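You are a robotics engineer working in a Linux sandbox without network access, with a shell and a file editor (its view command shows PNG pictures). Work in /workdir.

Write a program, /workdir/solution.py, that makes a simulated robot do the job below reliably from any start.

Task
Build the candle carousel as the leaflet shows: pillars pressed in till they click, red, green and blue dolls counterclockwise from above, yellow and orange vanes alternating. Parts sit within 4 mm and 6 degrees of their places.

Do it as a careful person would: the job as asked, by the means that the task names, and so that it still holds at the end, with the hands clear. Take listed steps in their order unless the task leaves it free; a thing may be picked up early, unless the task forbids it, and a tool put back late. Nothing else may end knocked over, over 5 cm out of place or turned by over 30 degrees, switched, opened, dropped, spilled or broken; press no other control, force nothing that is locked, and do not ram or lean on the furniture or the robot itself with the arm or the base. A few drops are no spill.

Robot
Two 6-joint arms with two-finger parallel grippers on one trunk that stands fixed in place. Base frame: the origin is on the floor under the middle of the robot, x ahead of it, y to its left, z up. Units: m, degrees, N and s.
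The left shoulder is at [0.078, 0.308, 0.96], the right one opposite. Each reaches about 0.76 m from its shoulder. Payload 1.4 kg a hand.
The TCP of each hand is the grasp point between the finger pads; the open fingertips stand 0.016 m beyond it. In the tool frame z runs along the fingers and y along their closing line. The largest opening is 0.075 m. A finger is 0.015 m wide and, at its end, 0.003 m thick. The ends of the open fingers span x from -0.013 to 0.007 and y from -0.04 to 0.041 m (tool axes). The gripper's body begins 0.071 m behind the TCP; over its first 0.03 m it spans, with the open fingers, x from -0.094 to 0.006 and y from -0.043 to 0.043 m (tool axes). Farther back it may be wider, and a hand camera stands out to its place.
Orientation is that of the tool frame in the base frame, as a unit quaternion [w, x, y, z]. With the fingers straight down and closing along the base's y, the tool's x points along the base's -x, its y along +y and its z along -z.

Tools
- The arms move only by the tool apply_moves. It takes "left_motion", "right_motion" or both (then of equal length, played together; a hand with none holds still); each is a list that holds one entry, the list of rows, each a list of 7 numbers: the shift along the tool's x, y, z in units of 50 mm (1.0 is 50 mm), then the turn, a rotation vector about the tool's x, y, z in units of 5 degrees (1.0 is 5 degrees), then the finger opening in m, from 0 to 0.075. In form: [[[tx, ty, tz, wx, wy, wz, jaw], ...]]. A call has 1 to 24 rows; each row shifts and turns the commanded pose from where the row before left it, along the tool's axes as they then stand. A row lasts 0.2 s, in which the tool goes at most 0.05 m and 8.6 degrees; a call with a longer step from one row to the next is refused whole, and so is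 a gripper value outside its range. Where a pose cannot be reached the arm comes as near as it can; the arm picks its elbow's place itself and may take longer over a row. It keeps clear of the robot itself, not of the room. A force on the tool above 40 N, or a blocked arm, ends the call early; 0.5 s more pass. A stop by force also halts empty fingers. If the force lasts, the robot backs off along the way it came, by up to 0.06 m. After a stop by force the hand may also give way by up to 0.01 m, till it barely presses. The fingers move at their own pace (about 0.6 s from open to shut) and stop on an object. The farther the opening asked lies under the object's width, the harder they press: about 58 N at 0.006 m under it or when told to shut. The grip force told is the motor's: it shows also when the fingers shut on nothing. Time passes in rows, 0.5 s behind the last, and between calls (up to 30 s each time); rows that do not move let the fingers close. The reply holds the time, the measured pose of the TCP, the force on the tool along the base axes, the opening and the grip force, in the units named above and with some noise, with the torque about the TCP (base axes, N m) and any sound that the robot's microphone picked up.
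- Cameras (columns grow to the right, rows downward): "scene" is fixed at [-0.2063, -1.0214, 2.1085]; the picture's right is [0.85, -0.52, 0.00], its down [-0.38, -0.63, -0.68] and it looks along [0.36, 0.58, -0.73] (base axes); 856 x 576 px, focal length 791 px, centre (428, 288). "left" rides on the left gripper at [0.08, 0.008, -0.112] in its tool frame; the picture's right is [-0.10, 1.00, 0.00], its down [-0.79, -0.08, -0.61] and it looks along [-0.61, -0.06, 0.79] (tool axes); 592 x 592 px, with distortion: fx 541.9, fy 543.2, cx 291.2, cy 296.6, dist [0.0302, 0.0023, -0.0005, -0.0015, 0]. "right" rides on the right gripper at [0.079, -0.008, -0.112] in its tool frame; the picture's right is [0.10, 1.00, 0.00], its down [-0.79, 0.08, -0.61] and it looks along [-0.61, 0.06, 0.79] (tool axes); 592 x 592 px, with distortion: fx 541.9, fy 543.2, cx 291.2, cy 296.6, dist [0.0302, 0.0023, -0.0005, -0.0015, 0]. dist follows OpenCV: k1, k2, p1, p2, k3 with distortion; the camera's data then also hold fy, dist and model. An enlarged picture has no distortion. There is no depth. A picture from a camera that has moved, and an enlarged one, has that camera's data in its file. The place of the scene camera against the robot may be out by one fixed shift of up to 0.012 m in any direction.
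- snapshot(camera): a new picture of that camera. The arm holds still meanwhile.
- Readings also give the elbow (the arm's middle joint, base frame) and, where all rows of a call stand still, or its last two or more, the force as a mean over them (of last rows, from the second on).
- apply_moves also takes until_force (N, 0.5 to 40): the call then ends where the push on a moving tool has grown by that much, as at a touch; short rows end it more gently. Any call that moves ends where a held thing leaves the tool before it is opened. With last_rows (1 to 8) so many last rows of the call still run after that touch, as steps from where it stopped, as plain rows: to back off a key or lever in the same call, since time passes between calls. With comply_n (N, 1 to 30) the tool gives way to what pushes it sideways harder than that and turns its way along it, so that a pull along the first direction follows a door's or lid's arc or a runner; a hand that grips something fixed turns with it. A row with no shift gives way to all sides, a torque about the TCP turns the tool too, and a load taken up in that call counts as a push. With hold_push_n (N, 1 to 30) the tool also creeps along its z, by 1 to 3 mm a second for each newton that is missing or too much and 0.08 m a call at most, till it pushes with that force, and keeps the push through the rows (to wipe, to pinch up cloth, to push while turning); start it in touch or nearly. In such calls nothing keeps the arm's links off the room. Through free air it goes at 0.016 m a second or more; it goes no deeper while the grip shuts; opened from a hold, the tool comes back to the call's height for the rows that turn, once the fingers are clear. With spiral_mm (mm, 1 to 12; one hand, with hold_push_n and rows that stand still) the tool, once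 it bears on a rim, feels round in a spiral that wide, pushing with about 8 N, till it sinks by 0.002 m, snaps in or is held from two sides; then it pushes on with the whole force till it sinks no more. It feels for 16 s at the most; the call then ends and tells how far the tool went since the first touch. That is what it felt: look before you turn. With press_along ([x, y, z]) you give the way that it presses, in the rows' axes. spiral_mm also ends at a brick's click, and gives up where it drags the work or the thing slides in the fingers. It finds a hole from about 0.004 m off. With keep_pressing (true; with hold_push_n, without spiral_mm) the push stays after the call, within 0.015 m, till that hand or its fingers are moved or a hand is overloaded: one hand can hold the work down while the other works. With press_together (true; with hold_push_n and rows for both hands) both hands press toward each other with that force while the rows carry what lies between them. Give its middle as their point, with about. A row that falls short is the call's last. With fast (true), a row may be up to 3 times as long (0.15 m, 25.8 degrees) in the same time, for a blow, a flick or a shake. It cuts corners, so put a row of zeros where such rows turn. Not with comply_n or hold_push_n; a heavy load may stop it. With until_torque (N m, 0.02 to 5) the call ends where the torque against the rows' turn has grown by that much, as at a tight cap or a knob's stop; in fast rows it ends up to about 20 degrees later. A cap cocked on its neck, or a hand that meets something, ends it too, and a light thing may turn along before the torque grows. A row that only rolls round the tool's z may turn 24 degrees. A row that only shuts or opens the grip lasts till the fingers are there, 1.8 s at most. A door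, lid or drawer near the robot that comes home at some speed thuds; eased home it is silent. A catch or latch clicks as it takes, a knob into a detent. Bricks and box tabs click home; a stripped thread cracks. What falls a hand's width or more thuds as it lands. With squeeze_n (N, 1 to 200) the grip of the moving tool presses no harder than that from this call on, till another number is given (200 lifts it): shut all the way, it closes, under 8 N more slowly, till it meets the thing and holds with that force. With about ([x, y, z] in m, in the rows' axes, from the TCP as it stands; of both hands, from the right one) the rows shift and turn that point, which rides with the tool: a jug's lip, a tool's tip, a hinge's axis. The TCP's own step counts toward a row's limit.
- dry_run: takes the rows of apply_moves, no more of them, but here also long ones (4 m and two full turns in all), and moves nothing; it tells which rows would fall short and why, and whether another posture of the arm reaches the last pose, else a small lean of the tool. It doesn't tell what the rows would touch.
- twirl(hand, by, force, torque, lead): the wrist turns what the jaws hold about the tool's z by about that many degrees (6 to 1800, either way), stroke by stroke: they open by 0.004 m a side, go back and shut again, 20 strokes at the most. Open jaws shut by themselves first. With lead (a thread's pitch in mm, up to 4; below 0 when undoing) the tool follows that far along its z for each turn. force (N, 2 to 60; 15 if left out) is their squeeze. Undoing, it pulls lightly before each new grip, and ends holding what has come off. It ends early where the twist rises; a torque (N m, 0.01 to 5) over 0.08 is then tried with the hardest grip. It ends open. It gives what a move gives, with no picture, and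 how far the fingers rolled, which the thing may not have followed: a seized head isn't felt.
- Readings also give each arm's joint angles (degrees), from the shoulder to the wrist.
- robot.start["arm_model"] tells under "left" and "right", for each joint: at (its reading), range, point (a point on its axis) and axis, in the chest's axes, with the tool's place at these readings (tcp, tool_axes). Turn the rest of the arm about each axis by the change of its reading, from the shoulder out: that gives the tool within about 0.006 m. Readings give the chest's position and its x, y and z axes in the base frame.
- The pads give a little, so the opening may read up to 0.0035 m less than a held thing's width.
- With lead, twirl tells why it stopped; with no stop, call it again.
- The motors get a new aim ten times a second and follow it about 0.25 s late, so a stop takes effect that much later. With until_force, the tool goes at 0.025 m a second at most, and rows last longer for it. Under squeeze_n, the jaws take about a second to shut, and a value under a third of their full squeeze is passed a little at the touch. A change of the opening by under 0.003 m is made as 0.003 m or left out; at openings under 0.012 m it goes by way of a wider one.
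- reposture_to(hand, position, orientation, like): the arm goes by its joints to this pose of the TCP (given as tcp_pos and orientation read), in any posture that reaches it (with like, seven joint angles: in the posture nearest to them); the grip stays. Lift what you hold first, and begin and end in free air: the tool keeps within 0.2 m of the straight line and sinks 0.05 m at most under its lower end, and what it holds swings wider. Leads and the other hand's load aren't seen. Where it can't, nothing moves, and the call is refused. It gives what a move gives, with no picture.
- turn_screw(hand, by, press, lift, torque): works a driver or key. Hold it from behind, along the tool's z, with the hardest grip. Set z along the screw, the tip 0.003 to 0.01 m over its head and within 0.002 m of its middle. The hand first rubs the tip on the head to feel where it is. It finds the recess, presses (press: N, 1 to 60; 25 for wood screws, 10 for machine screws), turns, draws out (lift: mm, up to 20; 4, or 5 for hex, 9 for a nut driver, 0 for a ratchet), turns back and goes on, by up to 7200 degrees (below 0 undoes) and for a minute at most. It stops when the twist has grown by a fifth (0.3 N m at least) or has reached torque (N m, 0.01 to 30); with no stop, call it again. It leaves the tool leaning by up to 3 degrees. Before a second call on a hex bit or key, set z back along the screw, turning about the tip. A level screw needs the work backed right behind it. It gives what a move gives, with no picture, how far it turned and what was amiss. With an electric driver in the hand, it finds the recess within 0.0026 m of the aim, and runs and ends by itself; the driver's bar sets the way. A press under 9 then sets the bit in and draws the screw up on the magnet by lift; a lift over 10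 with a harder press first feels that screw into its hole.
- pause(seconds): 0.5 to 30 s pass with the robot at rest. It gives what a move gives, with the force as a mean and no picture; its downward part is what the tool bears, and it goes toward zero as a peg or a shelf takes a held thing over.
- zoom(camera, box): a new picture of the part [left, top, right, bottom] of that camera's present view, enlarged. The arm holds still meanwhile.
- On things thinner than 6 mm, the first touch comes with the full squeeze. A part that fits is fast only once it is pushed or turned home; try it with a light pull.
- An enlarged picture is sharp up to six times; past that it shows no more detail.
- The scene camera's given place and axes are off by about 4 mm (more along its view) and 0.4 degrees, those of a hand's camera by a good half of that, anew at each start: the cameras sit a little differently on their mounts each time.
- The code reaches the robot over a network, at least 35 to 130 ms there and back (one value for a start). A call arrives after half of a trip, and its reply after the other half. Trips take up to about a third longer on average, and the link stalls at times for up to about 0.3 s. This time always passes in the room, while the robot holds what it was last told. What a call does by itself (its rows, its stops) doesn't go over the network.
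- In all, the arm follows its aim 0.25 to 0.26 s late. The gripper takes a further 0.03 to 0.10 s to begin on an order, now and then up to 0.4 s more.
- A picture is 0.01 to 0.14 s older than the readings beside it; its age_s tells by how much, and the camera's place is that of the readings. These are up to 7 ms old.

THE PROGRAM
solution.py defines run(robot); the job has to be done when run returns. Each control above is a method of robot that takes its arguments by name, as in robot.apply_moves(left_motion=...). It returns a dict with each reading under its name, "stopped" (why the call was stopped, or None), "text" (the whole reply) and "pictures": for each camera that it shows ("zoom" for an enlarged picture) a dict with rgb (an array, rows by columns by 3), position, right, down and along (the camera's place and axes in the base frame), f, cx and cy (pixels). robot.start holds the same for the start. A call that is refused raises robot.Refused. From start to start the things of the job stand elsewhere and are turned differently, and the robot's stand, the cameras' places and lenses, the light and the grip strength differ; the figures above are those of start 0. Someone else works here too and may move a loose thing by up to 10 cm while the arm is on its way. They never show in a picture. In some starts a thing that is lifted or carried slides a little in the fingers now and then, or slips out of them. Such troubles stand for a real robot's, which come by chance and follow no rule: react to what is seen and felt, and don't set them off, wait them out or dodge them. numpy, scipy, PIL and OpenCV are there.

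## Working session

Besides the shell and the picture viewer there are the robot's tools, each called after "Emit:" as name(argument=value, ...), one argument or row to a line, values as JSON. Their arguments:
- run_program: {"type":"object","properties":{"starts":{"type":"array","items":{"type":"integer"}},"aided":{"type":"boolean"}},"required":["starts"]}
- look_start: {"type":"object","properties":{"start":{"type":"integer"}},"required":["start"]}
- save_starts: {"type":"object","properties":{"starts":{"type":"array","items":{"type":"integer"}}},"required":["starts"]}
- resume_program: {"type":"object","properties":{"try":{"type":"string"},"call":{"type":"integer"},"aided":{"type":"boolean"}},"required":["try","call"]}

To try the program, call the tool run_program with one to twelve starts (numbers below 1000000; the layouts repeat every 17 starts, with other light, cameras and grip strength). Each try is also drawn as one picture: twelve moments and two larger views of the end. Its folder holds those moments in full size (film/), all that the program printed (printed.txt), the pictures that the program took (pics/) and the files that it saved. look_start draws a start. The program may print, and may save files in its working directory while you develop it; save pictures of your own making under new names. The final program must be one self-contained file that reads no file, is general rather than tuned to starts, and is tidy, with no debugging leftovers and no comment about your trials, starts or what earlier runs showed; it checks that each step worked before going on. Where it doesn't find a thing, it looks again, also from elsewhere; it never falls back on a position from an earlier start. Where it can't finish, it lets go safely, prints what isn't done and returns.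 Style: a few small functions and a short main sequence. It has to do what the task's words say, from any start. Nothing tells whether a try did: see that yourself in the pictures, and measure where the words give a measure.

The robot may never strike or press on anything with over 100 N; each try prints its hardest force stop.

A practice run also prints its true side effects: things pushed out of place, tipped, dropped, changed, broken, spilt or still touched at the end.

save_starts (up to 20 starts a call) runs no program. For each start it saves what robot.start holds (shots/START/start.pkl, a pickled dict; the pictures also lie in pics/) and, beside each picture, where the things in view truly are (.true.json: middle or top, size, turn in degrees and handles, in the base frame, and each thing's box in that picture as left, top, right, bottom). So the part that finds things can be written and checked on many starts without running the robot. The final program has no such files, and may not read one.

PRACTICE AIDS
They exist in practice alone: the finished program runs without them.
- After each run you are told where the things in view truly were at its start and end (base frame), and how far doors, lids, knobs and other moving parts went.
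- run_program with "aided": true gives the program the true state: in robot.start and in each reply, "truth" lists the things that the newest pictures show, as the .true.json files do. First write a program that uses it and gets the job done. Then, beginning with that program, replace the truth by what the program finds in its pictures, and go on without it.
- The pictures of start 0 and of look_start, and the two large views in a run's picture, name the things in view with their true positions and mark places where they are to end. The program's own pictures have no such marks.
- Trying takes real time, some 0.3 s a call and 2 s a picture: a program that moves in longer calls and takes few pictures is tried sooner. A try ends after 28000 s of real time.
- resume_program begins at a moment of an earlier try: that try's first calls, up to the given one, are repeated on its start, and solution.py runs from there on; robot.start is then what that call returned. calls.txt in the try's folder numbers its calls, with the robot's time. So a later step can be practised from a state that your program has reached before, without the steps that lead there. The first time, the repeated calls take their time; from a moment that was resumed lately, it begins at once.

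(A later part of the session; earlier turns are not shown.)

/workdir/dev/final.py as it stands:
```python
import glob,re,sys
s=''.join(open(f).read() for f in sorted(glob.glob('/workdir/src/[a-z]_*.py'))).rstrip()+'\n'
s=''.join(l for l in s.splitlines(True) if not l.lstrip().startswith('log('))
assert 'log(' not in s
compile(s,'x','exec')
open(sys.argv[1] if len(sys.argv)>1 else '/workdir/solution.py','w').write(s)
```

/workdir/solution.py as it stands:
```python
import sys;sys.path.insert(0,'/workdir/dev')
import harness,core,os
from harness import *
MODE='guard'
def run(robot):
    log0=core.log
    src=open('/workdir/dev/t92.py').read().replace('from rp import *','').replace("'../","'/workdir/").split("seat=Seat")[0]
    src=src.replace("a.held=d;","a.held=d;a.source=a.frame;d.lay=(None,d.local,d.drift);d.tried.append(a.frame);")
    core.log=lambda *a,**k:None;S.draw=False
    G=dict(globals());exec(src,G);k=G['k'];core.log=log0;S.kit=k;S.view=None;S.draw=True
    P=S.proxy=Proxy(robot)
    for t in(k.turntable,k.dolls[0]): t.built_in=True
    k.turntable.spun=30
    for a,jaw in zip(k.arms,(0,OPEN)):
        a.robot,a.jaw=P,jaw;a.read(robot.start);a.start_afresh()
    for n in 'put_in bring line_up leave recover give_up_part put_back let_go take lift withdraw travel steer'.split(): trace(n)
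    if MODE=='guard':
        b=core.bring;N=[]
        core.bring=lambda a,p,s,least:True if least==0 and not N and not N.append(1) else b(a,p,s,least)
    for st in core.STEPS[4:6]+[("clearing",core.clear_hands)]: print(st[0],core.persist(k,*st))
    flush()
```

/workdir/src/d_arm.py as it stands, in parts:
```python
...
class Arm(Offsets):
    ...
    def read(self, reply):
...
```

```bash
cd /workdir/dev; grep -v fits ../runs/035_start1028/log.txt | grep -v ' J ' | head -36 | cut -c1-130; cat /tmp/dry_a.txt /tmp/dry_b.txt | cut -c1-330; python3 final.py; python3 unused.py ../solution.py; diff final_031.py ../solution.py
```

```text
   2  292.2 put_in left green doll
   2  292.2     sits [-3.5  3.  19.8] [ 0.5  0.1 -0. ]
   2  292.2  bring left green doll
   2  292.2   travel left
   5  294.5      spin turntable 30 -1.0 45.146539990850826
   5  294.5  line_up left green doll
   7  294.5      hover [-2.3  1.  12.1] crooked 8.7 turns [0.0, 2.0, 0.0, -1.78, 0.76, 0.0] [6.2 2.5]
  10  299.0      hover [-1.8  5.3  4.4] crooked 1.9 turns [0.0, 0.95, 0.0, -1.89, 0.6, 0.0] [7.2 2. ]
  13  302.2      hover [ 0.2 -6.4 10.3] crooked 2.1 turns [0.0, 1.1, 0.0, 0.73, -0.26, 0.0] [2.9 0.9]
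  16  305.6      hover [ -0.6 -11.3  13.6] crooked 0.7 turns [0.0, 1.31, 0.0, 1.71, -0.09, 0.0] [6.9 0.3]
  19  308.8      hover [ -0.3 -10.4  13.2] crooked 0.7 turns [0.0, 1.3, 0.0, 1.53, -0.18, 0.0] [6.2 0.6]
  22  312.1      hover [-0.  -8.3 12.7] crooked 0.9 turns [0.0, 1.33, 0.0, 1.02, -0.24, 0.0] [4.1 0.8]
  25  315.3      hover [-0.5 -7.1 12.4] crooked 0.9 turns [0.0, 1.37, 0.0, 0.7, -0.08, 0.0] [2.8 0.3]
  28  318.5      hover [-0.5 -6.4 12.5] crooked 1.0 turns [0.0, 1.41, 0.0, 0.52, -0.1, 0.0] [2.1 0.3]
  31  321.8      hover [-0.4 -5.6 12.4] crooked 1.1 turns [0.0, 1.45, 0.0, 0.32, -0.1, 0.0] [1.3 0.3]
  34  325.0      hover [-0.5 -4.6 12.4] crooked 1.2 turns [0.0, 1.5, 0.0, 0.05, -0.09, 0.0] [0.2 0.3]
  35  328.8     dipped [-4.9  6.2 15.4]
  37  328.8     seen [-5.1  6.3 16.8] [-2.7 -1.2 -0. ]
  37  328.8  FAILED something holds up the hand with the green doll
  37  328.8 TROUBLE BadHold something holds up the hand with the green doll
  37  328.8 recover
  37  328.8  withdraw left
  38  331.8   travel left
  39  337.4  give_up_part left
  39  337.4   travel left
  40  341.2   put_back left
  41  343.9    let_go left
  43  348.2  travel left
  45  355.4  withdraw right
  45  355.4 steer turntable
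  45  355.4    left to go [ 0.  0. -0.] -115.62433986035825
  45  355.4    stroke 1 8 0 [np.int64(22), np.int64(5)] 10.741037503025503
  45  355.4    stroke 2 8 0 [np.int64(23), np.int64(5)] 10.613497977721945
  45  355.4    stroke 3 8 0 [np.int64(23), np.int64(5)] 10.012476854751501
  45  355.4    stroke 4 8 0 [np.int64(24), np.int64(6)] 9.84612390911917
  45  355.4    stroke 5 8 0 [np.int64(25), np.int64(6)] 9.162454346042958
0 |be |ba drag |tu L11t3 |do L8t9 |do drag L9t10 |do drag L9t10 |pi L11t0 |pi L10t6 |li R8t2 L8t8 |li R7t8 |li R8t2 |li R10t7 |br --1 drag L9t5 L9t5 |hu L11t5 |va R7t8 drag |va R3t8 drag |va R3t8 drag |va R3t8 drag |va R3t8 drag |va R3t8 |pa 42s
1 |be |ba drag drag |tu L11t3 |do L9t10 |do drag L9t10 |do drag L7t10 |pi L11t0 |pi L11t5 |li L5t8 L7t8 |li R6t10 |li R5t11 |li R10t7 |br L6t4 L6t4 |hu L11t4 |va R7t8 drag |va R3t8 drag |va R3t8 drag |va R3t8 drag |va R3t8 drag |va R3t8 |pa 42s
2 |be |ba drag |tu L11t4 |do R9t10 |do drag L9t10 |do drag L9t10 |pi L11t0 |pi L9t8 |li R7t3 L6t9 |li R8t8 |li R6t3 |li R10t8 |br --1 drag L8t6 L8t6 |hu L10t6 |va R8t8 drag |va R3t8 drag |va R3t8 drag |va R3t8 drag |va R2t9 drag |va R3t8 |pa 39s
3 |be |ba drag |tu L11t4 |do L8t10 |do L8t10 |do drag L9t10 |pi L11t0 |pi L10t6 |li R6t2 L6t9 |li R7t9 |li R5t11 |li R10t7 |br --1 drag L9t5 L9t5 |hu L11t5 |va R7t8 drag |va R3t8 drag |va R3t8 drag |va R3t8 drag |va R3t8 drag |va R3t8 |pa 45s
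4 |be |ba drag |tu L11t4 |do L9t10 |do drag L8t10 |do drag L7t9 |pi L11t0 |pi L10t6 |li R6t11 L8t9 |li R7t9 |li R6t2 |li R10t7 |br L6t7 L6t7 |hu L11t5 |va R7t8 drag |va R3t8 drag |va R3t8 drag |va R3t8 drag |va R3t8 drag |va R3t8 |pa 43s
5 |be |ba drag |tu L11t4 |do L9t9 |do drag L8t9 |do drag L8t10 |pi L11t0 |pi L10t6 |li L8t9 L6t8 |li R8t8 |li R7t3 |li R10t7 |br L5t7 L5t7 |hu L11t5 |va R8t7 drag |va R3t8 drag |va R3t8 drag |va R3t8 drag |va R2t9 drag |va R3t8 |pa 41s
6 |be |ba drag |tu L11t3 |do L9t9 |do drag L9t10 |do drag L7t10 |pi L11t0 |pi L10t6 |li L8t9 L6t7 |li R8t9 |li R6t2 |li R10t7 |br L6t4 L6t4 |hu L10t9 |va R7t8 drag |va R3t8 drag |va R3t8 drag |va R3t8 drag |va R3t8 drag |va R3t8 |pa 39s
7 |be |ba drag |tu L11t3 |do L9t9 |do drag L9t10 |do drag L8t10 |pi L11t0 |pi L10t6 |li L8t9 L6t8 |li R8t7 |li R7t2 |li R10t7 |br --1 drag L9t5 L9t5 |hu L10t7 |va R7t8 drag |va R3t7 drag |va R3t7 drag |va R3t7 drag |va R3t7 drag |va R3t7 |pa 42s
8 |be |ba drag |tu L11t3 |do L9t10 |do L8t10 |do drag drag L8t10 |pi L11t0 |pi L10t6 |li R8t1 L8t8 |li R7t9 |li R6t11 |li R10t7 |br L5t11 L5t11 |hu L10t7 |va R7t8 drag |va R3t8 drag |va R3t7 drag |va R3t8 drag |va R3t7 drag |va R3t7 |pa 46s
9 |be |ba drag |tu L11t4 |do L9t10 |do drag L9t9 |do drag L7t10 |pi L11t0 |pi L10t6 |li R7t3 L7t8 |li R7t9 |li R6t3 |li R10t8 |br --1 drag L9t5 L9t5 |hu L10t8 |va R7t8 drag |va R3t8 drag |va R3t8 drag |va R3t8 drag |va R3t8 drag |va R3t8 |pa 42s
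10 |be |ba drag |tu L11t4 |do L9t9 |do drag L8t9 |do drag L8t10 |pi L11t0 |pi L10t6 |li R8t2 L7t9 |li R8t8 |li R6t3 |li R10t7 |br --1 drag L9t5 L9t5 |hu L10t8 |va R7t8 drag |va R3t8 drag |va R3t8 drag |va R3t8 drag |va R2t9 drag |va R3t8 |pa 43s
11 |be |ba drag |tu L11t4 |do L9t10 |do drag L9t10 |do drag L8t10 |pi L11t0 |pi L10t6 |li R7t2 L7t9 |li R6t8 |li R6t2 |li R10t7 |br --1 drag L9t5 L9t5 |hu L10t9 |va R8t8 drag |va R3t8 drag |va R3t8 drag |va R3t8 drag |va R3t8 drag |va R3t8 |pa 44s
12 |be |ba drag |tu L11t4 |do L9t9 |do drag L9t10 |do drag L8t10 |pi L11t0 |pi L10t7 |li R7t3 L8t9 |li R6t9 |li R6t11 |li R10t7 |br --1 drag L7t7 L7t7 |hu L11t5 |va R8t7 drag |va R3t8 drag |va R3t8 drag |va R3t8 drag |va R3t8 drag |va R3t8 |pa 50s
13 |be |ba drag |tu L11t4 |do L8t10 |do drag L7t9 |do drag L7t9 |pi L11t0 |pi L10t6 |li L7t8 L7t7 |li R6t10 |li R6t2 |li R10t7 |br L8t7 L8t7 |hu L11t5 |va R7t8 drag |va R3t8 drag |va R3t8 drag |va R3t8 drag |va R3t8 drag |va R3t8 |pa 41s
14 |be |ba drag |tu L11t3 |do L8t9 |do L8t10 |do drag L9t9 |pi L11t0 |pi L10t6 |li R6t3 L7t8 |li R8t9 |li R6t3 |li R10t7 |br --1 drag L8t5 L8t5 |hu L11t5 |va R7t8 drag |va R3t8 drag |va R3t8 drag |va R3t8 drag |va R3t8 drag |va R3t8 |pa 41s
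never loaded {'run': [1758], '_': [1378, 1433, 1537, 1646, 603, 1107, 1107, 1107, 399, 399, 437, 1714, 103, 738, 946, 75, 100, 109, 826, 831, 1762, 825, 879, 737, 737]}
undefined {'trouble'}
[(38, 'route'), (34, 'fit'), (28, 'seek'), (27, 'search'), (25, 'look'), (24, '__init__'), (23, 'reach'), (22, 'outline'), (21, 'send'), (19, 'line_up'), (19, '__init__'), (19, '__init__')]
194c194
< PALM = Shape([(np.vstack([box((-93, 4), (-43, 43), (-82, -66)), ring(33, -135, -44.5)[::2]]), "any")])
---
> PALM = Shape([(np.vstack([box((-95.5, 4), (-43, 43), (-82, -66)), ring(33, -135, -44.5)[::2]]), "any")])
544a545
> SAG_MOST = np.array([1.7, 2.1, 3.8, 2.3, 1.1, 1.6]) * DEG
557a559,562
> class BadHold(Failed):
>     """A part has to be set down and taken anew."""
> 
> 
629c634
<         self.lag[:, 1] = self.lag[:, 1].clip(0.6 * FRICTION, 1.4 * FRICTION)
---
>         self.lag = self.lag.clip(np.c_[-SAG_MOST, 0.6 * FRICTION], np.c_[SAG_MOST, 1.4 * FRICTION])
1473a1479
>     lag = arm.friction.lag
1478a1485,1487
>         if seat.height(part) > grip_of(part).depth + 5 * MM:
>             arm.friction.lag = lag  # what held the joints back was no friction
>             raise BadHold("something holds up the hand with the " + part.name)
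1504a1514,1526
> def bring(arm, part, seat, least):
>     """Carries a held part over its seat, from the side where the hand has most room. Tells whether it has enough."""
>     grip, holds = grip_of(part), seat.turns @ inv(part.local)
>     choice = best_of(ease(arm, part, seat.frame, grip, holds, least))
>     if choice is None:
>         return False
>     park(arm.other, seat.mouth(part)[:3, 3])
>     travel(arm, shifted(seat.frame @ holds[choice], UP * (grip.depth + HOVER)))
>     part.loosen(3 * part.drift)
>     seat.look(arm, part)
>     return True
> 
> 
1509,1511c1531,1532
<     grip, holds, misses = grip_of(part), seat.turns @ inv(part.local), []
<     choice = best_of(ease(arm, part, seat.frame, grip, holds, BRUSHING - MM))
<     if choice is None:
---
>     held_as = part.local
>     if not bring(arm, part, seat, BRUSHING - MM):
1513,1515c1534,1536
<     park(arm.other, seat.mouth(part)[:3, 3])
<     travel(arm, shifted(seat.frame @ holds[choice], UP * (grip.depth + HOVER)))
<     part.loosen(3 * part.drift)
---
>     if np.linalg.norm(rotvec((inv(held_as) @ part.local)[:3, :3])) > 4 * DEG and not bring(arm, part, seat, 0):
>         raise BadHold("the %s has turned in the fingers" % part.name)
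>     misses = []
1520c1541
<         dip(arm, (grip.depth + 0.007 - seat.height(part)) / arm.chain.forward(arm.q)[1][2, 1])
---
>         dip(arm, (grip_of(part).depth + 0.007 - seat.height(part)) / arm.chain.forward(arm.q)[1][2, 1])
1691c1712
<     """Sets what a hand holds back where it was taken."""
---
>     """Sets what a hand holds back where it was taken, allowing for how it lies in the fingers now."""
1692a1714,1715
>         carrier, local, _ = arm.held.lay
>         arm.source = (carrier.frame @ local if carrier else local) @ inv(arm.held.local)
1713a1737
>     afresh = False
1717c1741
<                 recover(kit, afresh=attempt % 3 == 0)
---
>                 recover(kit, afresh)
1721a1746
>             afresh = isinstance(trouble, BadHold) or attempt % 3 == 2
```

```bash
cd /workdir; python3 -c "import solution; print('ok')"; rm -rf __pycache__; cp solution.py dev/final_036.py; cp -r src dev/src_036; grep -nE "log\(|open\(|/workdir|pickle|truth" solution.py; sleep 45; tail -2 /tmp/dry_b.txt | cut -c1-300
```

```text
ok
15 |be |ba drag |tu L11t4 |do L9t9 |do drag L8t9 |do drag L8t10 |pi L11t0 |pi L10t6 |li R5t3 L6t9 |li R8t9 |li R5t11 |li R10t7 |br --0 drag L9t5 L9t5 |hu L10t6 |va R8t8 drag |va R3t8 drag |va R3t8 drag |va R3t8 drag |va R3t8 drag |va R3t8 |pa 50s
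16 |be |ba drag |tu L11t4 |do L9t10 |do drag L9t10 |do drag L8t10 |pi L11t0 |pi L10t6 |li R7t2 L7t9 |li R7t9 |li R7t2 |li R10t8 |br --1 drag L9t6 L9t6 |hu L11t5 |va R8t7 drag |va R3t8 drag |va R3t8 drag |va R3t8 drag |va R3t8 drag |va R3t8 |pa 42s
```

Emit:
run_program(
  starts=[1190,1191,1193,1200,1203,1198,1195,1199,1205,1202,1197,1192],
  aided=false,
)

```text
start 1190: the program ran to its end; ended at 1681 s after 1117 calls; force stops 0; side effects: none; picture: runs/036_start1190/film.png
truly, at the start (base frame, m): carousel base middle [0.562, 0.048, 0.75], turned -90.0 degrees; doll turntable middle [0.415, 0.415, 0.834], turned -104.0 degrees; red carousel doll middle [0.542, 0.214, 0.773], turned -90.0 degrees; green carousel doll middle [0.533, 0.33, 0.773], turned -68.0 degrees; blue carousel doll middle [0.498, 0.236, 0.773], turned -82.0 degrees; carousel bridge middle [0.639, 0.271, 0.747], turned -74.0 degrees; rotor hub middle [0.571, 0.438, 0.762], turned -102.0 degrees; yellow vane middle [0.424, -0.166, 0.766], turned 6.0 degrees; orange vane middle [0.429, -0.216, 0.766], turned 6.0 degrees; yellow vane middle [0.445, -0.365, 0.766], turned 6.0 degrees; orange vane middle [0.435, -0.266, 0.766], turned 6.0 degrees; yellow vane middle [0.451, -0.415, 0.766], turned 6.0 degrees; orange vane middle [0.44, -0.315, 0.766], turned 6.0 degrees; tea light middle [0.641, -0.133, 0.748], turned -90.0 degrees; tea light middle [0.549, -0.149, 0.748], turned -71.0 degrees; tea light middle [0.542, -0.267, 0.748], turned -124.0 degrees
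truly, at the end (base frame, m): carousel base middle [0.478, 0.028, 0.75], turned -3.0 degrees; doll turntable middle [0.478, 0.028, 0.833], turned -21.0 degrees; red carousel doll middle [0.444, 0.023, 0.801], turned -127.0 degrees; green carousel doll middle [0.5, 0.001, 0.801], turned 60.0 degrees; blue carousel doll middle [0.49, 0.06, 0.801], turned 108.0 degrees; carousel bridge middle [0.478, 0.028, 0.883], turned -3.0 degrees; rotor hub middle [0.478, 0.028, 0.925], turned -58.0 degrees; yellow vane middle [0.545, 0.03, 0.923], turned 2.0 degrees; orange vane middle [0.513, -0.029, 0.923], turned -58.0 degrees; yellow vane middle [0.447, -0.03, 0.923], turned -118.0 degrees; orange vane middle [0.412, 0.027, 0.923], turned -178.0 degrees; yellow vane middle [0.443, 0.085, 0.923], turned 122.0 degrees; orange vane middle [0.51, 0.087, 0.923], turned 62.0 degrees; tea light middle [0.538, -0.039, 0.763], turned -17.0 degrees; tea light middle [0.544, 0.088, 0.763], turned -124.0 degrees; tea light middle [0.411, -0.033, 0.763], turned -21.0 degrees
Trouble with vane 1: the rack came along with the yellow vane.
Trouble with vane 1: the rack came along with the yellow vane.
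The carousel is built.

start 1191: the program ran to its end; ended at 1702 s after 1153 calls; force stops 0; side effects: none; picture: runs/036_start1191/film.png
truly, at the start (base frame, m): carousel base middle [0.545, 0.051, 0.75], turned -91.0 degrees; doll turntable middle [0.4, 0.423, 0.834], turned -81.0 degrees; green carousel doll middle [0.505, 0.323, 0.773], turned -110.0 degrees; blue carousel doll middle [0.499, 0.227, 0.773], turned -74.0 degrees; carousel bridge middle [0.57, 0.286, 0.747], turned -84.0 degrees; rotor hub middle [0.545, 0.449, 0.762], turned -129.0 degrees; yellow vane middle [0.421, -0.143, 0.766], turned 3.0 degrees; orange vane middle [0.424, -0.193, 0.766], turned 3.0 degrees; yellow vane middle [0.433, -0.343, 0.766], turned 3.0 degrees; orange vane middle [0.427, -0.243, 0.766], turned 3.0 degrees; yellow vane middle [0.436, -0.393, 0.766], turned 3.0 degrees; orange vane middle [0.43, -0.293, 0.766], turned 3.0 degrees; tea light middle [0.614, -0.109, 0.748], turned -77.0 degrees; tea light middle [0.507, -0.117, 0.748], turned -93.0 degrees; tea light middle [0.552, -0.243, 0.748], turned -89.0 degrees; tea light middle [0.615, -0.318, 0.748], turned -110.0 degrees
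truly, at the end (base frame, m): carousel base middle [0.478, 0.04, 0.75], turned -177.0 degrees; doll turntable middle [0.478, 0.04, 0.833], turned 14.0 degrees; red carousel doll middle [0.511, 0.03, 0.801], turned 66.0 degrees; green carousel doll middle [0.47, 0.074, 0.801], turned -82.0 degrees; blue carousel doll middle [0.454, 0.016, 0.801], turned -32.0 degrees; carousel bridge middle [0.479, 0.04, 0.883], turned 3.0 degrees; rotor hub middle [0.478, 0.04, 0.925], turned -124.0 degrees; yellow vane middle [0.544, 0.035, 0.923], turned -4.0 degrees; orange vane middle [0.516, 0.095, 0.923], turned 56.0 degrees; yellow vane middle [0.449, 0.1, 0.923], turned 116.0 degrees; orange vane middle [0.507, -0.02, 0.923], turned -64.0 degrees; yellow vane middle [0.441, -0.015, 0.923], turned -124.0 degrees; orange vane middle [0.412, 0.045, 0.923], turned 176.0 degrees; tea light middle [0.411, 0.101, 0.763], turned -93.0 degrees; tea light middle [0.538, 0.107, 0.763], turned -178.0 degrees; tea light middle [0.417, -0.027, 0.763], turned -19.0 degrees
Trouble with tea light 2: the tea light is not where it should be.
Trouble with vane 3: the rack came along with the yellow vane.
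Trouble with vane 3: the rack came along with the yellow vane.
Trouble with vane 3: the rack came along with the yellow vane.
The carousel is built.

start 1193: the program ran to its end; ended at 1722 s after 1228 calls; force stops 0; side effects: none; picture: runs/036_start1193/film.png
truly, at the start (base frame, m): carousel base middle [0.549, 0.037, 0.75], turned -91.0 degrees; doll turntable middle [0.386, 0.371, 0.834], turned -73.0 degrees; red carousel doll middle [0.578, 0.243, 0.773], turned -115.0 degrees; green carousel doll middle [0.558, 0.356, 0.773], turned -87.0 degrees; blue carousel doll middle [0.529, 0.254, 0.773], turned -86.0 degrees; carousel bridge middle [0.656, 0.288, 0.747], turned -93.0 degrees; rotor hub middle [0.568, 0.456, 0.762], turned -89.0 degrees; yellow vane middle [0.436, -0.163, 0.766], turned -2.0 degrees; orange vane middle [0.435, -0.213, 0.766], turned -2.0 degrees; yellow vane middle [0.43, -0.363, 0.766], turned -2.0 degrees; orange vane middle [0.433, -0.263, 0.766], turned -2.0 degrees; yellow vane middle [0.429, -0.413, 0.766], turned -2.0 degrees; orange vane middle [0.432, -0.313, 0.766], turned -2.0 degrees; tea light middle [0.574, -0.142, 0.748], turned -80.0 degrees; tea light middle [0.644, -0.204, 0.748], turned -110.0 degrees; tea light middle [0.537, -0.253, 0.748], turned -59.0 degrees
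truly, at the end (base frame, m): carousel base middle [0.469, 0.028, 0.75], turned -177.0 degrees; doll turntable middle [0.469, 0.028, 0.833], turned 17.0 degrees; red carousel doll middle [0.458, 0.061, 0.801], turned -120.0 degrees; green carousel doll middle [0.446, 0.003, 0.801], turned 30.0 degrees; blue carousel doll middle [0.502, 0.02, 0.801], turned 109.0 degrees; carousel bridge middle [0.468, 0.027, 0.883], turned -177.0 degrees; rotor hub middle [0.468, 0.028, 0.925], turned -54.0 degrees; yellow vane middle [0.535, 0.035, 0.923], turned 6.0 degrees; orange vane middle [0.495, 0.089, 0.923], turned 66.0 degrees; yellow vane middle [0.429, 0.082, 0.923], turned 126.0 degrees; orange vane middle [0.507, -0.026, 0.923], turned -54.0 degrees; yellow vane middle [0.441, -0.032, 0.923], turned -114.0 degrees; orange vane middle [0.402, 0.022, 0.923], turned -174.0 degrees; tea light middle [0.402, 0.088, 0.763], turned 21.0 degrees; tea light middle [0.535, -0.033, 0.763], turned -34.0 degrees; tea light middle [0.529, 0.094, 0.763], turned 13.0 degrees
The carousel is built.

start 1200: the program ran to its end; ended at 2730 s after 2055 calls; force stops 0; side effects: none; picture: runs/036_start1200/film.png
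truly, at the start (base frame, m): carousel base middle [0.57, 0.03, 0.75], turned -90.0 degrees; doll turntable middle [0.419, 0.36, 0.834], turned -100.0 degrees; red carousel doll middle [0.49, 0.2, 0.773], turned -81.0 degrees; green carousel doll middle [0.521, 0.332, 0.773], turned -88.0 degrees; blue carousel doll middle [0.527, 0.278, 0.773], turned -59.0 degrees; carousel bridge middle [0.589, 0.301, 0.747], turned -81.0 degrees; rotor hub middle [0.651, 0.452, 0.762], turned -79.0 degrees; yellow vane middle [0.425, -0.129, 0.766], turned 0.0 degrees; orange vane middle [0.425, -0.179, 0.766], turned 0.0 degrees; yellow vane middle [0.424, -0.329, 0.766], turned 0.0 degrees; orange vane middle [0.425, -0.229, 0.766], turned 0.0 degrees; yellow vane middle [0.424, -0.379, 0.766], turned 0.0 degrees; orange vane middle [0.424, -0.279, 0.766], turned 0.0 degrees; tea light middle [0.61, -0.13, 0.748], turned -117.0 degrees; tea light middle [0.653, -0.199, 0.748], turned -72.0 degrees; tea light middle [0.615, -0.276, 0.748], turned -120.0 degrees
truly, at the end (base frame, m): carousel base middle [0.511, 0.022, 0.75], turned -3.0 degrees; doll turntable middle [0.511, 0.022, 0.833], turned -16.0 degrees; red carousel doll middle [0.478, 0.013, 0.801], turned -86.0 degrees; green carousel doll middle [0.535, -0.002, 0.801], turned 14.0 degrees; blue carousel doll middle [0.52, 0.054, 0.801], turned -136.0 degrees; carousel bridge middle [0.511, 0.021, 0.883], turned -3.0 degrees; rotor hub middle [0.511, 0.021, 0.925], turned -62.0 degrees; yellow vane middle [0.577, 0.019, 0.923], turned -2.0 degrees; orange vane middle [0.546, 0.078, 0.923], turned 59.0 degrees; yellow vane middle [0.479, 0.08, 0.923], turned 118.0 degrees; orange vane middle [0.542, -0.037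, 0.923], turned -62.0 degrees; yellow vane middle [0.476, -0.035, 0.923], turned -121.0 degrees; orange vane middle [0.444, 0.023, 0.923], turned 178.0 degrees; tea light middle [0.571, -0.046, 0.763], turned -83.0 degrees; tea light middle [0.577, 0.082, 0.763], turned 175.0 degrees; tea light middle [0.45, 0.088, 0.763], turned 169.0 degrees
Trouble with doll 3: the red doll did not go in.
Trouble with doll 3: the red doll did not go in.
The carousel is built.

start 1203: the program ran to its end; ended at 1316 s after 860 calls; force stops 0; side effects: none; picture: runs/036_start1203/film.png
truly, at the start (base frame, m): carousel base middle [0.522, 0.037, 0.75], turned -92.0 degrees; doll turntable middle [0.406, 0.416, 0.834], turned -77.0 degrees; red carousel doll middle [0.507, 0.221, 0.773], turned -84.0 degrees; green carousel doll middle [0.526, 0.342, 0.773], turned -90.0 degrees; blue carousel doll middle [0.525, 0.27, 0.773], turned -88.0 degrees; carousel bridge middle [0.615, 0.285, 0.747], turned -57.0 degrees; rotor hub middle [0.574, 0.489, 0.762], turned -86.0 degrees; yellow vane middle [0.419, -0.173, 0.766], turned 7.0 degrees; orange vane middle [0.425, -0.223, 0.766], turned 7.0 degrees; yellow vane middle [0.444, -0.372, 0.766], turned 7.0 degrees; orange vane middle [0.431, -0.273, 0.766], turned 7.0 degrees; yellow vane middle [0.45, -0.421, 0.766], turned 7.0 degrees; orange vane middle [0.437, -0.322, 0.766], turned 7.0 degrees; tea light middle [0.512, -0.126, 0.748], turned -94.0 degrees; tea light middle [0.517, -0.2, 0.748], turned -58.0 degrees; tea light middle [0.611, -0.177, 0.748], turned -128.0 degrees
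truly, at the end (base frame, m): carousel base middle [0.481, 0.038, 0.75], turned -177.0 degrees; doll turntable middle [0.481, 0.038, 0.833], turned 14.0 degrees; red carousel doll middle [0.456, 0.014, 0.801], turned -41.0 degrees; green carousel doll middle [0.514, 0.029, 0.801], turned 101.0 degrees; blue carousel doll middle [0.473, 0.071, 0.801], turned -58.0 degrees; carousel bridge middle [0.482, 0.038, 0.883], turned 3.0 degrees; rotor hub middle [0.481, 0.038, 0.925], turned 3.0 degrees; yellow vane middle [0.408, -0.172, 0.761], turned -9.0 degrees; orange vane middle [0.451, -0.021, 0.922], turned -117.0 degrees; yellow vane middle [0.415, 0.035, 0.923], turned -177.0 degrees; orange vane middle [0.548, 0.041, 0.923], turned 3.0 degrees; yellow vane middle [0.517, -0.018, 0.922], turned -57.0 degrees; orange vane middle [0.426, -0.324, 0.766], turned 7.0 degrees; tea light middle [0.54, 0.105, 0.763], turned -130.0 degrees; tea light middle [0.413, 0.098, 0.763], turned 34.0 degrees; tea light middle [0.421, -0.029, 0.763], turned -67.0 degrees
Trouble with vane 1: the yellow vane slipped out of the fingers.
Trouble with vane 5: no grasp for the yellow vane.
Trouble with vane 5: no grasp for the yellow vane.
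Trouble with vane 5: no grasp for the yellow vane.
Trouble with vane 5: no grasp for the yellow vane.
Trouble with vane 5: no grasp for the yellow vane.
Trouble with vane 5: no grasp for the yellow vane.
Trouble with vane 5: no grasp for the yellow vane.
Trouble with vane 5: no grasp for the yellow vane.
Not done: vane 5, vane 6, the last check.

start 1198: the program ran to its end; ended at 1609 s after 1061 calls; force stops 0; side effects: none; picture: runs/036_start1198/film.png
truly, at the start (base frame, m): carousel base middle [0.541, 0.043, 0.75], turned -84.0 degrees; doll turntable middle [0.417, 0.428, 0.834], turned -96.0 degrees; red carousel doll middle [0.51, 0.202, 0.773], turned -97.0 degrees; green carousel doll middle [0.503, 0.334, 0.773], turned -124.0 degrees; blue carousel doll middle [0.569, 0.314, 0.773], turned -89.0 degrees; carousel bridge middle [0.661, 0.302, 0.747], turned -122.0 degrees; rotor hub middle [0.635, 0.45, 0.762], turned -67.0 degrees; yellow vane middle [0.46, -0.176, 0.766], turned -3.0 degrees; orange vane middle [0.457, -0.226, 0.766], turned -3.0 degrees; yellow vane middle [0.448, -0.376, 0.766], turned -3.0 degrees; orange vane middle [0.454, -0.276, 0.766], turned -3.0 degrees; yellow vane middle [0.445, -0.426, 0.766], turned -3.0 degrees; orange vane middle [0.451, -0.326, 0.766], turned -3.0 degrees; tea light middle [0.565, -0.13, 0.748], turned -84.0 degrees; tea light middle [0.627, -0.219, 0.748], turned -115.0 degrees; tea light middle [0.547, -0.272, 0.748], turned -99.0 degrees
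truly, at the end (base frame, m): carousel base middle [0.481, 0.011, 0.75], turned -3.0 degrees; doll turntable middle [0.481, 0.011, 0.833], turned -21.0 degrees; red carousel doll middle [0.502, -0.016, 0.801], turned 8.0 degrees; green carousel doll middle [0.493, 0.043, 0.801], turned 31.0 degrees; blue carousel doll middle [0.447, 0.006, 0.801], turned -161.0 degrees; carousel bridge middle [0.481, 0.01, 0.883], turned 177.0 degrees; rotor hub middle [0.48, 0.011, 0.925], turned -59.0 degrees; yellow vane middle [0.547, 0.012, 0.923], turned 1.0 degrees; orange vane middle [0.512, 0.069, 0.923], turned 61.0 degrees; yellow vane middle [0.446, 0.068, 0.923], turned 121.0 degrees; orange vane middle [0.515, -0.046, 0.923], turned -59.0 degrees; yellow vane middle [0.448, -0.047, 0.923], turned -119.0 degrees; orange vane middle [0.414, 0.009, 0.923], turned -179.0 degrees; tea light middle [0.413, -0.049, 0.763], turned -65.0 degrees; tea light middle [0.54, -0.057, 0.763], turned -79.0 degrees; tea light middle [0.422, 0.079, 0.763], turned -14.0 degrees
The carousel is built.

start 1195: the program ran to its end; ended at 1534 s after 1064 calls; force stops 0; side effects: none; picture: runs/036_start1195/film.png
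truly, at the start (base frame, m): carousel base middle [0.565, 0.049, 0.75], turned -90.0 degrees; doll turntable middle [0.379, 0.343, 0.834], turned -86.0 degrees; red carousel doll middle [0.488, 0.215, 0.773], turned -108.0 degrees; green carousel doll middle [0.502, 0.317, 0.773], turned -114.0 degrees; blue carousel doll middle [0.523, 0.271, 0.773], turned -86.0 degrees; carousel bridge middle [0.587, 0.274, 0.747], turned -84.0 degrees; rotor hub middle [0.675, 0.436, 0.762], turned -121.0 degrees; yellow vane middle [0.436, -0.124, 0.766], turned 6.0 degrees; orange vane middle [0.44, -0.174, 0.766], turned 6.0 degrees; yellow vane middle [0.455, -0.323, 0.766], turned 6.0 degrees; orange vane middle [0.445, -0.224, 0.766], turned 6.0 degrees; yellow vane middle [0.46, -0.373, 0.766], turned 6.0 degrees; orange vane middle [0.45, -0.273, 0.766], turned 6.0 degrees; tea light middle [0.638, -0.166, 0.748], turned -88.0 degrees; tea light middle [0.547, -0.125, 0.748], turned -116.0 degrees; tea light middle [0.598, -0.273, 0.748], turned -120.0 degrees
truly, at the end (base frame, m): carousel base middle [0.481, 0.026, 0.75], turned -176.0 degrees; doll turntable middle [0.481, 0.027, 0.833], turned -18.0 degrees; red carousel doll middle [0.447, 0.02, 0.801], turned -62.0 degrees; green carousel doll middle [0.503, 0.001, 0.801], turned 31.0 degrees; blue carousel doll middle [0.492, 0.059, 0.801], turned 176.0 degrees; carousel bridge middle [0.481, 0.027, 0.883], turned 4.0 degrees; rotor hub middle [0.481, 0.026, 0.925], turned -118.0 degrees; yellow vane middle [0.547, 0.029, 0.923], turned 2.0 degrees; orange vane middle [0.512, 0.085, 0.923], turned 62.0 degrees; yellow vane middle [0.446, 0.083, 0.923], turned 122.0 degrees; orange vane middle [0.516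, -0.03, 0.923], turned -58.0 degrees; yellow vane middle [0.449, -0.032, 0.923], turned -118.0 degrees; orange vane middle [0.414, 0.024, 0.923], turned -178.0 degrees; tea light middle [0.421, -0.042, 0.763], turned -28.0 degrees; tea light middle [0.412, 0.085, 0.763], turned -38.0 degrees; tea light middle [0.539, 0.094, 0.763], turned -61.0 degrees
The carousel is built.

start 1199: the program ran to its end; ended at 1545 s after 1072 calls; force stops 0; side effects: none; picture: runs/036_start1199/film.png
truly, at the start (base frame, m): carousel base middle [0.542, 0.038, 0.75], turned -88.0 degrees; doll turntable middle [0.411, 0.418, 0.834], turned -93.0 degrees; red carousel doll middle [0.653, 0.224, 0.773], turned -122.0 degrees; green carousel doll middle [0.602, 0.39, 0.773], turned -108.0 degrees; blue carousel doll middle [0.488, 0.306, 0.773], turned -86.0 degrees; carousel bridge middle [0.584, 0.264, 0.747], turned -90.0 degrees; rotor hub middle [0.654, 0.466, 0.762], turned -81.0 degrees; yellow vane middle [0.425, -0.145, 0.766], turned -3.0 degrees; orange vane middle [0.423, -0.195, 0.766], turned -3.0 degrees; yellow vane middle [0.416, -0.345, 0.766], turned -3.0 degrees; orange vane middle [0.421, -0.245, 0.766], turned -3.0 degrees; yellow vane middle [0.414, -0.395, 0.766], turned -3.0 degrees; orange vane middle [0.419, -0.295, 0.766], turned -3.0 degrees; tea light middle [0.628, -0.171, 0.748], turned -70.0 degrees; tea light middle [0.559, -0.18, 0.748], turned -76.0 degrees; tea light middle [0.619, -0.254, 0.748], turned -69.0 degrees
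truly, at the end (base frame, m): carousel base middle [0.472, 0.018, 0.75], turned -5.0 degrees; doll turntable middle [0.472, 0.018, 0.833], turned -19.0 degrees; red carousel doll middle [0.494, -0.008, 0.801], turned -12.0 degrees; green carousel doll middle [0.484, 0.051, 0.801], turned 143.0 degrees; blue carousel doll middle [0.439, 0.012, 0.801], turned -170.0 degrees; carousel bridge middle [0.473, 0.018, 0.883], turned 175.0 degrees; rotor hub middle [0.472, 0.018, 0.925], turned -58.0 degrees; yellow vane middle [0.539, 0.02, 0.923], turned 1.0 degrees; orange vane middle [0.504, 0.077, 0.923], turned 62.0 degrees; yellow vane middle [0.437, 0.075, 0.923], turned 122.0 degrees; orange vane middle [0.507, -0.039, 0.923], turned -58.0 degrees; yellow vane middle [0.441, -0.04, 0.923], turned -118.0 degrees; orange vane middle [0.406, 0.016, 0.923], turned -179.0 degrees; tea light middle [0.529, -0.051, 0.763], turned 11.0 degrees; tea light middle [0.541, 0.076, 0.763], turned -24.0 degrees; tea light middle [0.403, -0.039, 0.763], turned -5.0 degrees
The carousel is built.

start 1205: the program ran to its end; ended at 1737 s after 1210 calls; force stops 0; side effects: none; picture: runs/036_start1205/film.png
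truly, at the start (base frame, m): carousel base middle [0.533, 0.045, 0.75], turned -94.0 degrees; doll turntable middle [0.424, 0.382, 0.834], turned -95.0 degrees; red carousel doll middle [0.533, 0.206, 0.773], turned -99.0 degrees; green carousel doll middle [0.53, 0.344, 0.773], turned -74.0 degrees; blue carousel doll middle [0.535, 0.29, 0.773], turned -69.0 degrees; carousel bridge middle [0.618, 0.279, 0.747], turned -93.0 degrees; rotor hub middle [0.614, 0.436, 0.762], turned -113.0 degrees; yellow vane middle [0.438, -0.154, 0.766], turned 2.0 degrees; orange vane middle [0.44, -0.204, 0.766], turned 2.0 degrees; yellow vane middle [0.445, -0.354, 0.766], turned 2.0 degrees; orange vane middle [0.441, -0.254, 0.766], turned 2.0 degrees; yellow vane middle [0.446, -0.404, 0.766], turned 2.0 degrees; orange vane middle [0.443, -0.304, 0.766], turned 2.0 degrees; tea light middle [0.631, -0.186, 0.748], turned -93.0 degrees; tea light middle [0.627, -0.246, 0.748], turned -114.0 degrees; tea light middle [0.619, -0.313, 0.748], turned -107.0 degrees
truly, at the end (base frame, m): carousel base middle [0.471, 0.022, 0.75], turned -178.0 degrees; doll turntable middle [0.471, 0.023, 0.833], turned -21.0 degrees; red carousel doll middle [0.437, 0.018, 0.801], turned -148.0 degrees; green carousel doll middle [0.493, -0.004, 0.801], turned 54.0 degrees; blue carousel doll middle [0.484, 0.054, 0.801], turned -152.0 degrees; carousel bridge middle [0.47, 0.022, 0.883], turned -178.0 degrees; rotor hub middle [0.471, 0.022, 0.925], turned -119.0 degrees; yellow vane middle [0.538, 0.024, 0.923], turned 1.0 degrees; orange vane middle [0.503, 0.081, 0.923], turned 61.0 degrees; yellow vane middle [0.437, 0.079, 0.923], turned 121.0 degrees; orange vane middle [0.505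, -0.034, 0.923], turned -59.0 degrees; yellow vane middle [0.439, -0.036, 0.923], turned -119.0 degrees; orange vane middle [0.405, 0.021, 0.923], turned -179.0 degrees; tea light middle [0.536, -0.039, 0.763], turned -53.0 degrees; tea light middle [0.409, -0.043, 0.763], turned -44.0 degrees; tea light middle [0.405, 0.083, 0.763], turned 172.0 degrees
Trouble with vane 5: the rack came along with the yellow vane.
Trouble with vane 5: the rack came along with the yellow vane.
The carousel is built.

start 1202: the program ran to its end; ended at 1410 s after 966 calls; force stops 0; side effects: none; picture: runs/036_start1202/film.png
truly, at the start (base frame, m): carousel base middle [0.564, 0.043, 0.75], turned -88.0 degrees; doll turntable middle [0.375, 0.34, 0.834], turned -92.0 degrees; red carousel doll middle [0.552, 0.217, 0.773], turned -81.0 degrees; green carousel doll middle [0.496, 0.21, 0.773], turned -111.0 degrees; blue carousel doll middle [0.561, 0.303, 0.773], turned -119.0 degrees; carousel bridge middle [0.638, 0.273, 0.747], turned -94.0 degrees; rotor hub middle [0.594, 0.459, 0.762], turned -125.0 degrees; yellow vane middle [0.437, -0.162, 0.766], turned -3.0 degrees; orange vane middle [0.435, -0.211, 0.766], turned -3.0 degrees; yellow vane middle [0.427, -0.361, 0.766], turned -3.0 degrees; orange vane middle [0.432, -0.261, 0.766], turned -3.0 degrees; yellow vane middle [0.424, -0.411, 0.766], turned -3.0 degrees; orange vane middle [0.429, -0.311, 0.766], turned -3.0 degrees; tea light middle [0.631, -0.132, 0.748], turned -92.0 degrees; tea light middle [0.637, -0.213, 0.748], turned -69.0 degrees; tea light middle [0.596, -0.283, 0.748], turned -113.0 degrees
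truly, at the end (base frame, m): carousel base middle [0.47, 0.034, 0.75], turned 0.0 degrees; doll turntable middle [0.47, 0.034, 0.833], turned 16.0 degrees; red carousel doll middle [0.461, 0.067, 0.801], turned -135.0 degrees; green carousel doll middle [0.447, 0.009, 0.801], turned -19.0 degrees; blue carousel doll middle [0.504, 0.025, 0.801], turned 48.0 degrees; carousel bridge middle [0.47, 0.033, 0.883], turned 180.0 degrees; rotor hub middle [0.47, 0.034, 0.925], turned -118.0 degrees; yellow vane middle [0.537, 0.036, 0.923], turned 2.0 degrees; orange vane middle [0.501, 0.092, 0.923], turned 62.0 degrees; yellow vane middle [0.435, 0.09, 0.923], turned 122.0 degrees; orange vane middle [0.505, -0.023, 0.923], turned -58.0 degrees; yellow vane middle [0.44, -0.025, 0.923], turned -118.0 degrees; orange vane middle [0.404, 0.031, 0.923], turned -178.0 degrees; tea light middle [0.407, 0.097, 0.763], turned -102.0 degrees; tea light middle [0.406, -0.029, 0.763], turned -15.0 degrees; tea light middle [0.534, 0.097, 0.763], turned -57.0 degrees
The carousel is built.

start 1197: the program ran to its end; ended at 2756 s after 1973 calls; force stops 0; side effects: none; picture: runs/036_start1197/film.png
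truly, at the start (base frame, m): carousel base middle [0.57, 0.03, 0.75], turned -90.0 degrees; doll turntable middle [0.418, 0.386, 0.834], turned -95.0 degrees; red carousel doll middle [0.514, 0.201, 0.773], turned -72.0 degrees; green carousel doll middle [0.533, 0.384, 0.773], turned -93.0 degrees; blue carousel doll middle [0.523, 0.285, 0.773], turned -107.0 degrees; carousel bridge middle [0.588, 0.256, 0.747], turned -94.0 degrees; rotor hub middle [0.666, 0.336, 0.762], turned -90.0 degrees; yellow vane middle [0.417, -0.156, 0.766], turned -1.0 degrees; orange vane middle [0.416, -0.206, 0.766], turned -1.0 degrees; yellow vane middle [0.412, -0.356, 0.766], turned -1.0 degrees; orange vane middle [0.415, -0.256, 0.766], turned -1.0 degrees; yellow vane middle [0.411, -0.406, 0.766], turned -1.0 degrees; orange vane middle [0.413, -0.306, 0.766], turned -1.0 degrees; tea light middle [0.575, -0.129, 0.748], turned -82.0 degrees; tea light middle [0.514, -0.17, 0.748], turned -105.0 degrees; tea light middle [0.513, -0.267, 0.748], turned -123.0 degrees
truly, at the end (base frame, m): carousel base middle [0.489, 0.027, 0.75], turned -2.0 degrees; doll turntable middle [0.489, 0.027, 0.833], turned 13.0 degrees; red carousel doll middle [0.464, 0.004, 0.801], turned -19.0 degrees; green carousel doll middle [0.522, 0.017, 0.801], turned 55.0 degrees; blue carousel doll middle [0.481, 0.06, 0.801], turned -139.0 degrees; carousel bridge middle [0.489, 0.026, 0.883], turned -2.0 degrees; rotor hub middle [0.489, 0.027, 0.925], turned -63.0 degrees; yellow vane middle [0.458, 0.086, 0.923], turned 117.0 degrees; orange vane middle [0.525, 0.083, 0.923], turned 58.0 degrees; yellow vane middle [0.453, -0.029, 0.923], turned -122.0 degrees; orange vane middle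 [0.52, -0.032, 0.923], turned -63.0 degrees; yellow vane middle [0.555, 0.024, 0.923], turned -2.0 degrees; orange vane middle [0.422, 0.03, 0.923], turned 177.0 degrees; tea light middle [0.427, 0.093, 0.763], turned -104.0 degrees; tea light middle [0.554, 0.089, 0.763], turned -109.0 degrees; tea light middle [0.423, -0.035, 0.763], turned -126.0 degrees
Trouble with the bridge: the bridge did not go in.
Trouble with the bridge: the bridge did not go in.
Trouble with vane 1: the right arm was stopped on its way.
Trouble with vane 1: the right arm was stopped on its way.
Trouble with vane 3: the rack came along with the yellow vane.
Trouble with vane 3: the yellow vane slipped out of the fingers.
Trouble with vane 3: not found: yellow vane.
Trouble with vane 3: not found: yellow vane.
Trouble with vane 3: not found: yellow vane.
Trouble with vane 3: not found: yellow vane.
Trouble with vane 3: it found no way there; nothing moved.
Trouble with vane 5: the yellow vane is not where it should be.
Trouble with vane 5: not found: yellow vane.
The carousel is built.

start 1192: the program ran to its end; ended at 2586 s after 1938 calls; force stops 0; side effects: none; picture: runs/036_start1192/film.png
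truly, at the start (base frame, m): carousel base middle [0.551, 0.04, 0.75], turned -86.0 degrees; doll turntable middle [0.423, 0.415, 0.834], turned -78.0 degrees; green carousel doll middle [0.402, 0.204, 0.773], turned -92.0 degrees; blue carousel doll middle [0.529, 0.198, 0.773], turned -98.0 degrees; carousel bridge middle [0.646, 0.302, 0.747], turned -87.0 degrees; rotor hub middle [0.549, 0.426, 0.762], turned -86.0 degrees; yellow vane middle [0.429, -0.135, 0.766], turned -5.0 degrees; orange vane middle [0.425, -0.184, 0.766], turned -5.0 degrees; yellow vane middle [0.413, -0.334, 0.766], turned -5.0 degrees; orange vane middle [0.421, -0.234, 0.766], turned -5.0 degrees; yellow vane middle [0.409, -0.384, 0.766], turned -5.0 degrees; orange vane middle [0.417, -0.284, 0.766], turned -5.0 degrees; tea light middle [0.594, -0.133, 0.748], turned -115.0 degrees; tea light middle [0.543, -0.217, 0.748], turned -101.0 degrees; tea light middle [0.655, -0.186, 0.748], turned -92.0 degrees; tea light middle [0.637, -0.291, 0.748], turned -98.0 degrees
truly, at the end (base frame, m): carousel base middle [0.484, 0.023, 0.75], turned 0.0 degrees; doll turntable middle [0.484, 0.023, 0.833], turned -20.0 degrees; red carousel doll middle [0.451, 0.018, 0.801], turned -88.0 degrees; green carousel doll middle [0.506, -0.003, 0.801], turned 1.0 degrees; blue carousel doll middle [0.495, 0.055, 0.801], turned 129.0 degrees; carousel bridge middle [0.484, 0.023, 0.883], turned 180.0 degrees; rotor hub middle [0.483, 0.023, 0.925], turned -58.0 degrees; yellow vane middle [0.453, -0.036, 0.923], turned -118.0 degrees; orange vane middle [0.514, 0.082, 0.923], turned 62.0 degrees; yellow vane middle [0.447, 0.079, 0.923], turned 122.0 degrees; orange vane middle [0.519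, -0.033, 0.923], turned -58.0 degrees; yellow vane middle [0.55, 0.026, 0.923], turned 2.0 degrees; orange vane middle [0.417, 0.021, 0.923], turned -178.0 degrees; tea light middle [0.419, -0.04, 0.763], turned -71.0 degrees; tea light middle [0.547, 0.086, 0.763], turned 28.0 degrees; tea light middle [0.547, -0.041, 0.763], turned -19.0 degrees
Trouble with tea light 1: something holds up the hand with the tea light.
Trouble with tea light 3: the tea light did not go in.
Trouble with the bridge: the bridge has moved.
Trouble with the bridge: the bridge has moved.
Trouble with vane 3: the rack came along with the yellow vane.
The carousel is built.
```

```bash
cd /workdir && rm -rf __pycache__ && cmp solution.py dev/final_036.py && echo same && wc -l solution.py && python3 -B -c "import ast;ast.parse(open('solution.py').read());print('ok')" && tail -n 15 runs/036_start1203/printed.txt
```

```text
same
1765 solution.py
ok
Trouble with vane 1: the yellow vane slipped out of the fingers.
Trouble with vane 5: no grasp for the yellow vane.
Trouble with vane 5: no grasp for the yellow vane.
Trouble with vane 5: no grasp for the yellow vane.
Trouble with vane 5: no grasp for the yellow vane.
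Trouble with vane 5: no grasp for the yellow vane.
Trouble with vane 5: no grasp for the yellow vane.
Trouble with vane 5: no grasp for the yellow vane.
Trouble with vane 5: no grasp for the yellow vane.
Not done: vane 5, vane 6, the last check.
```

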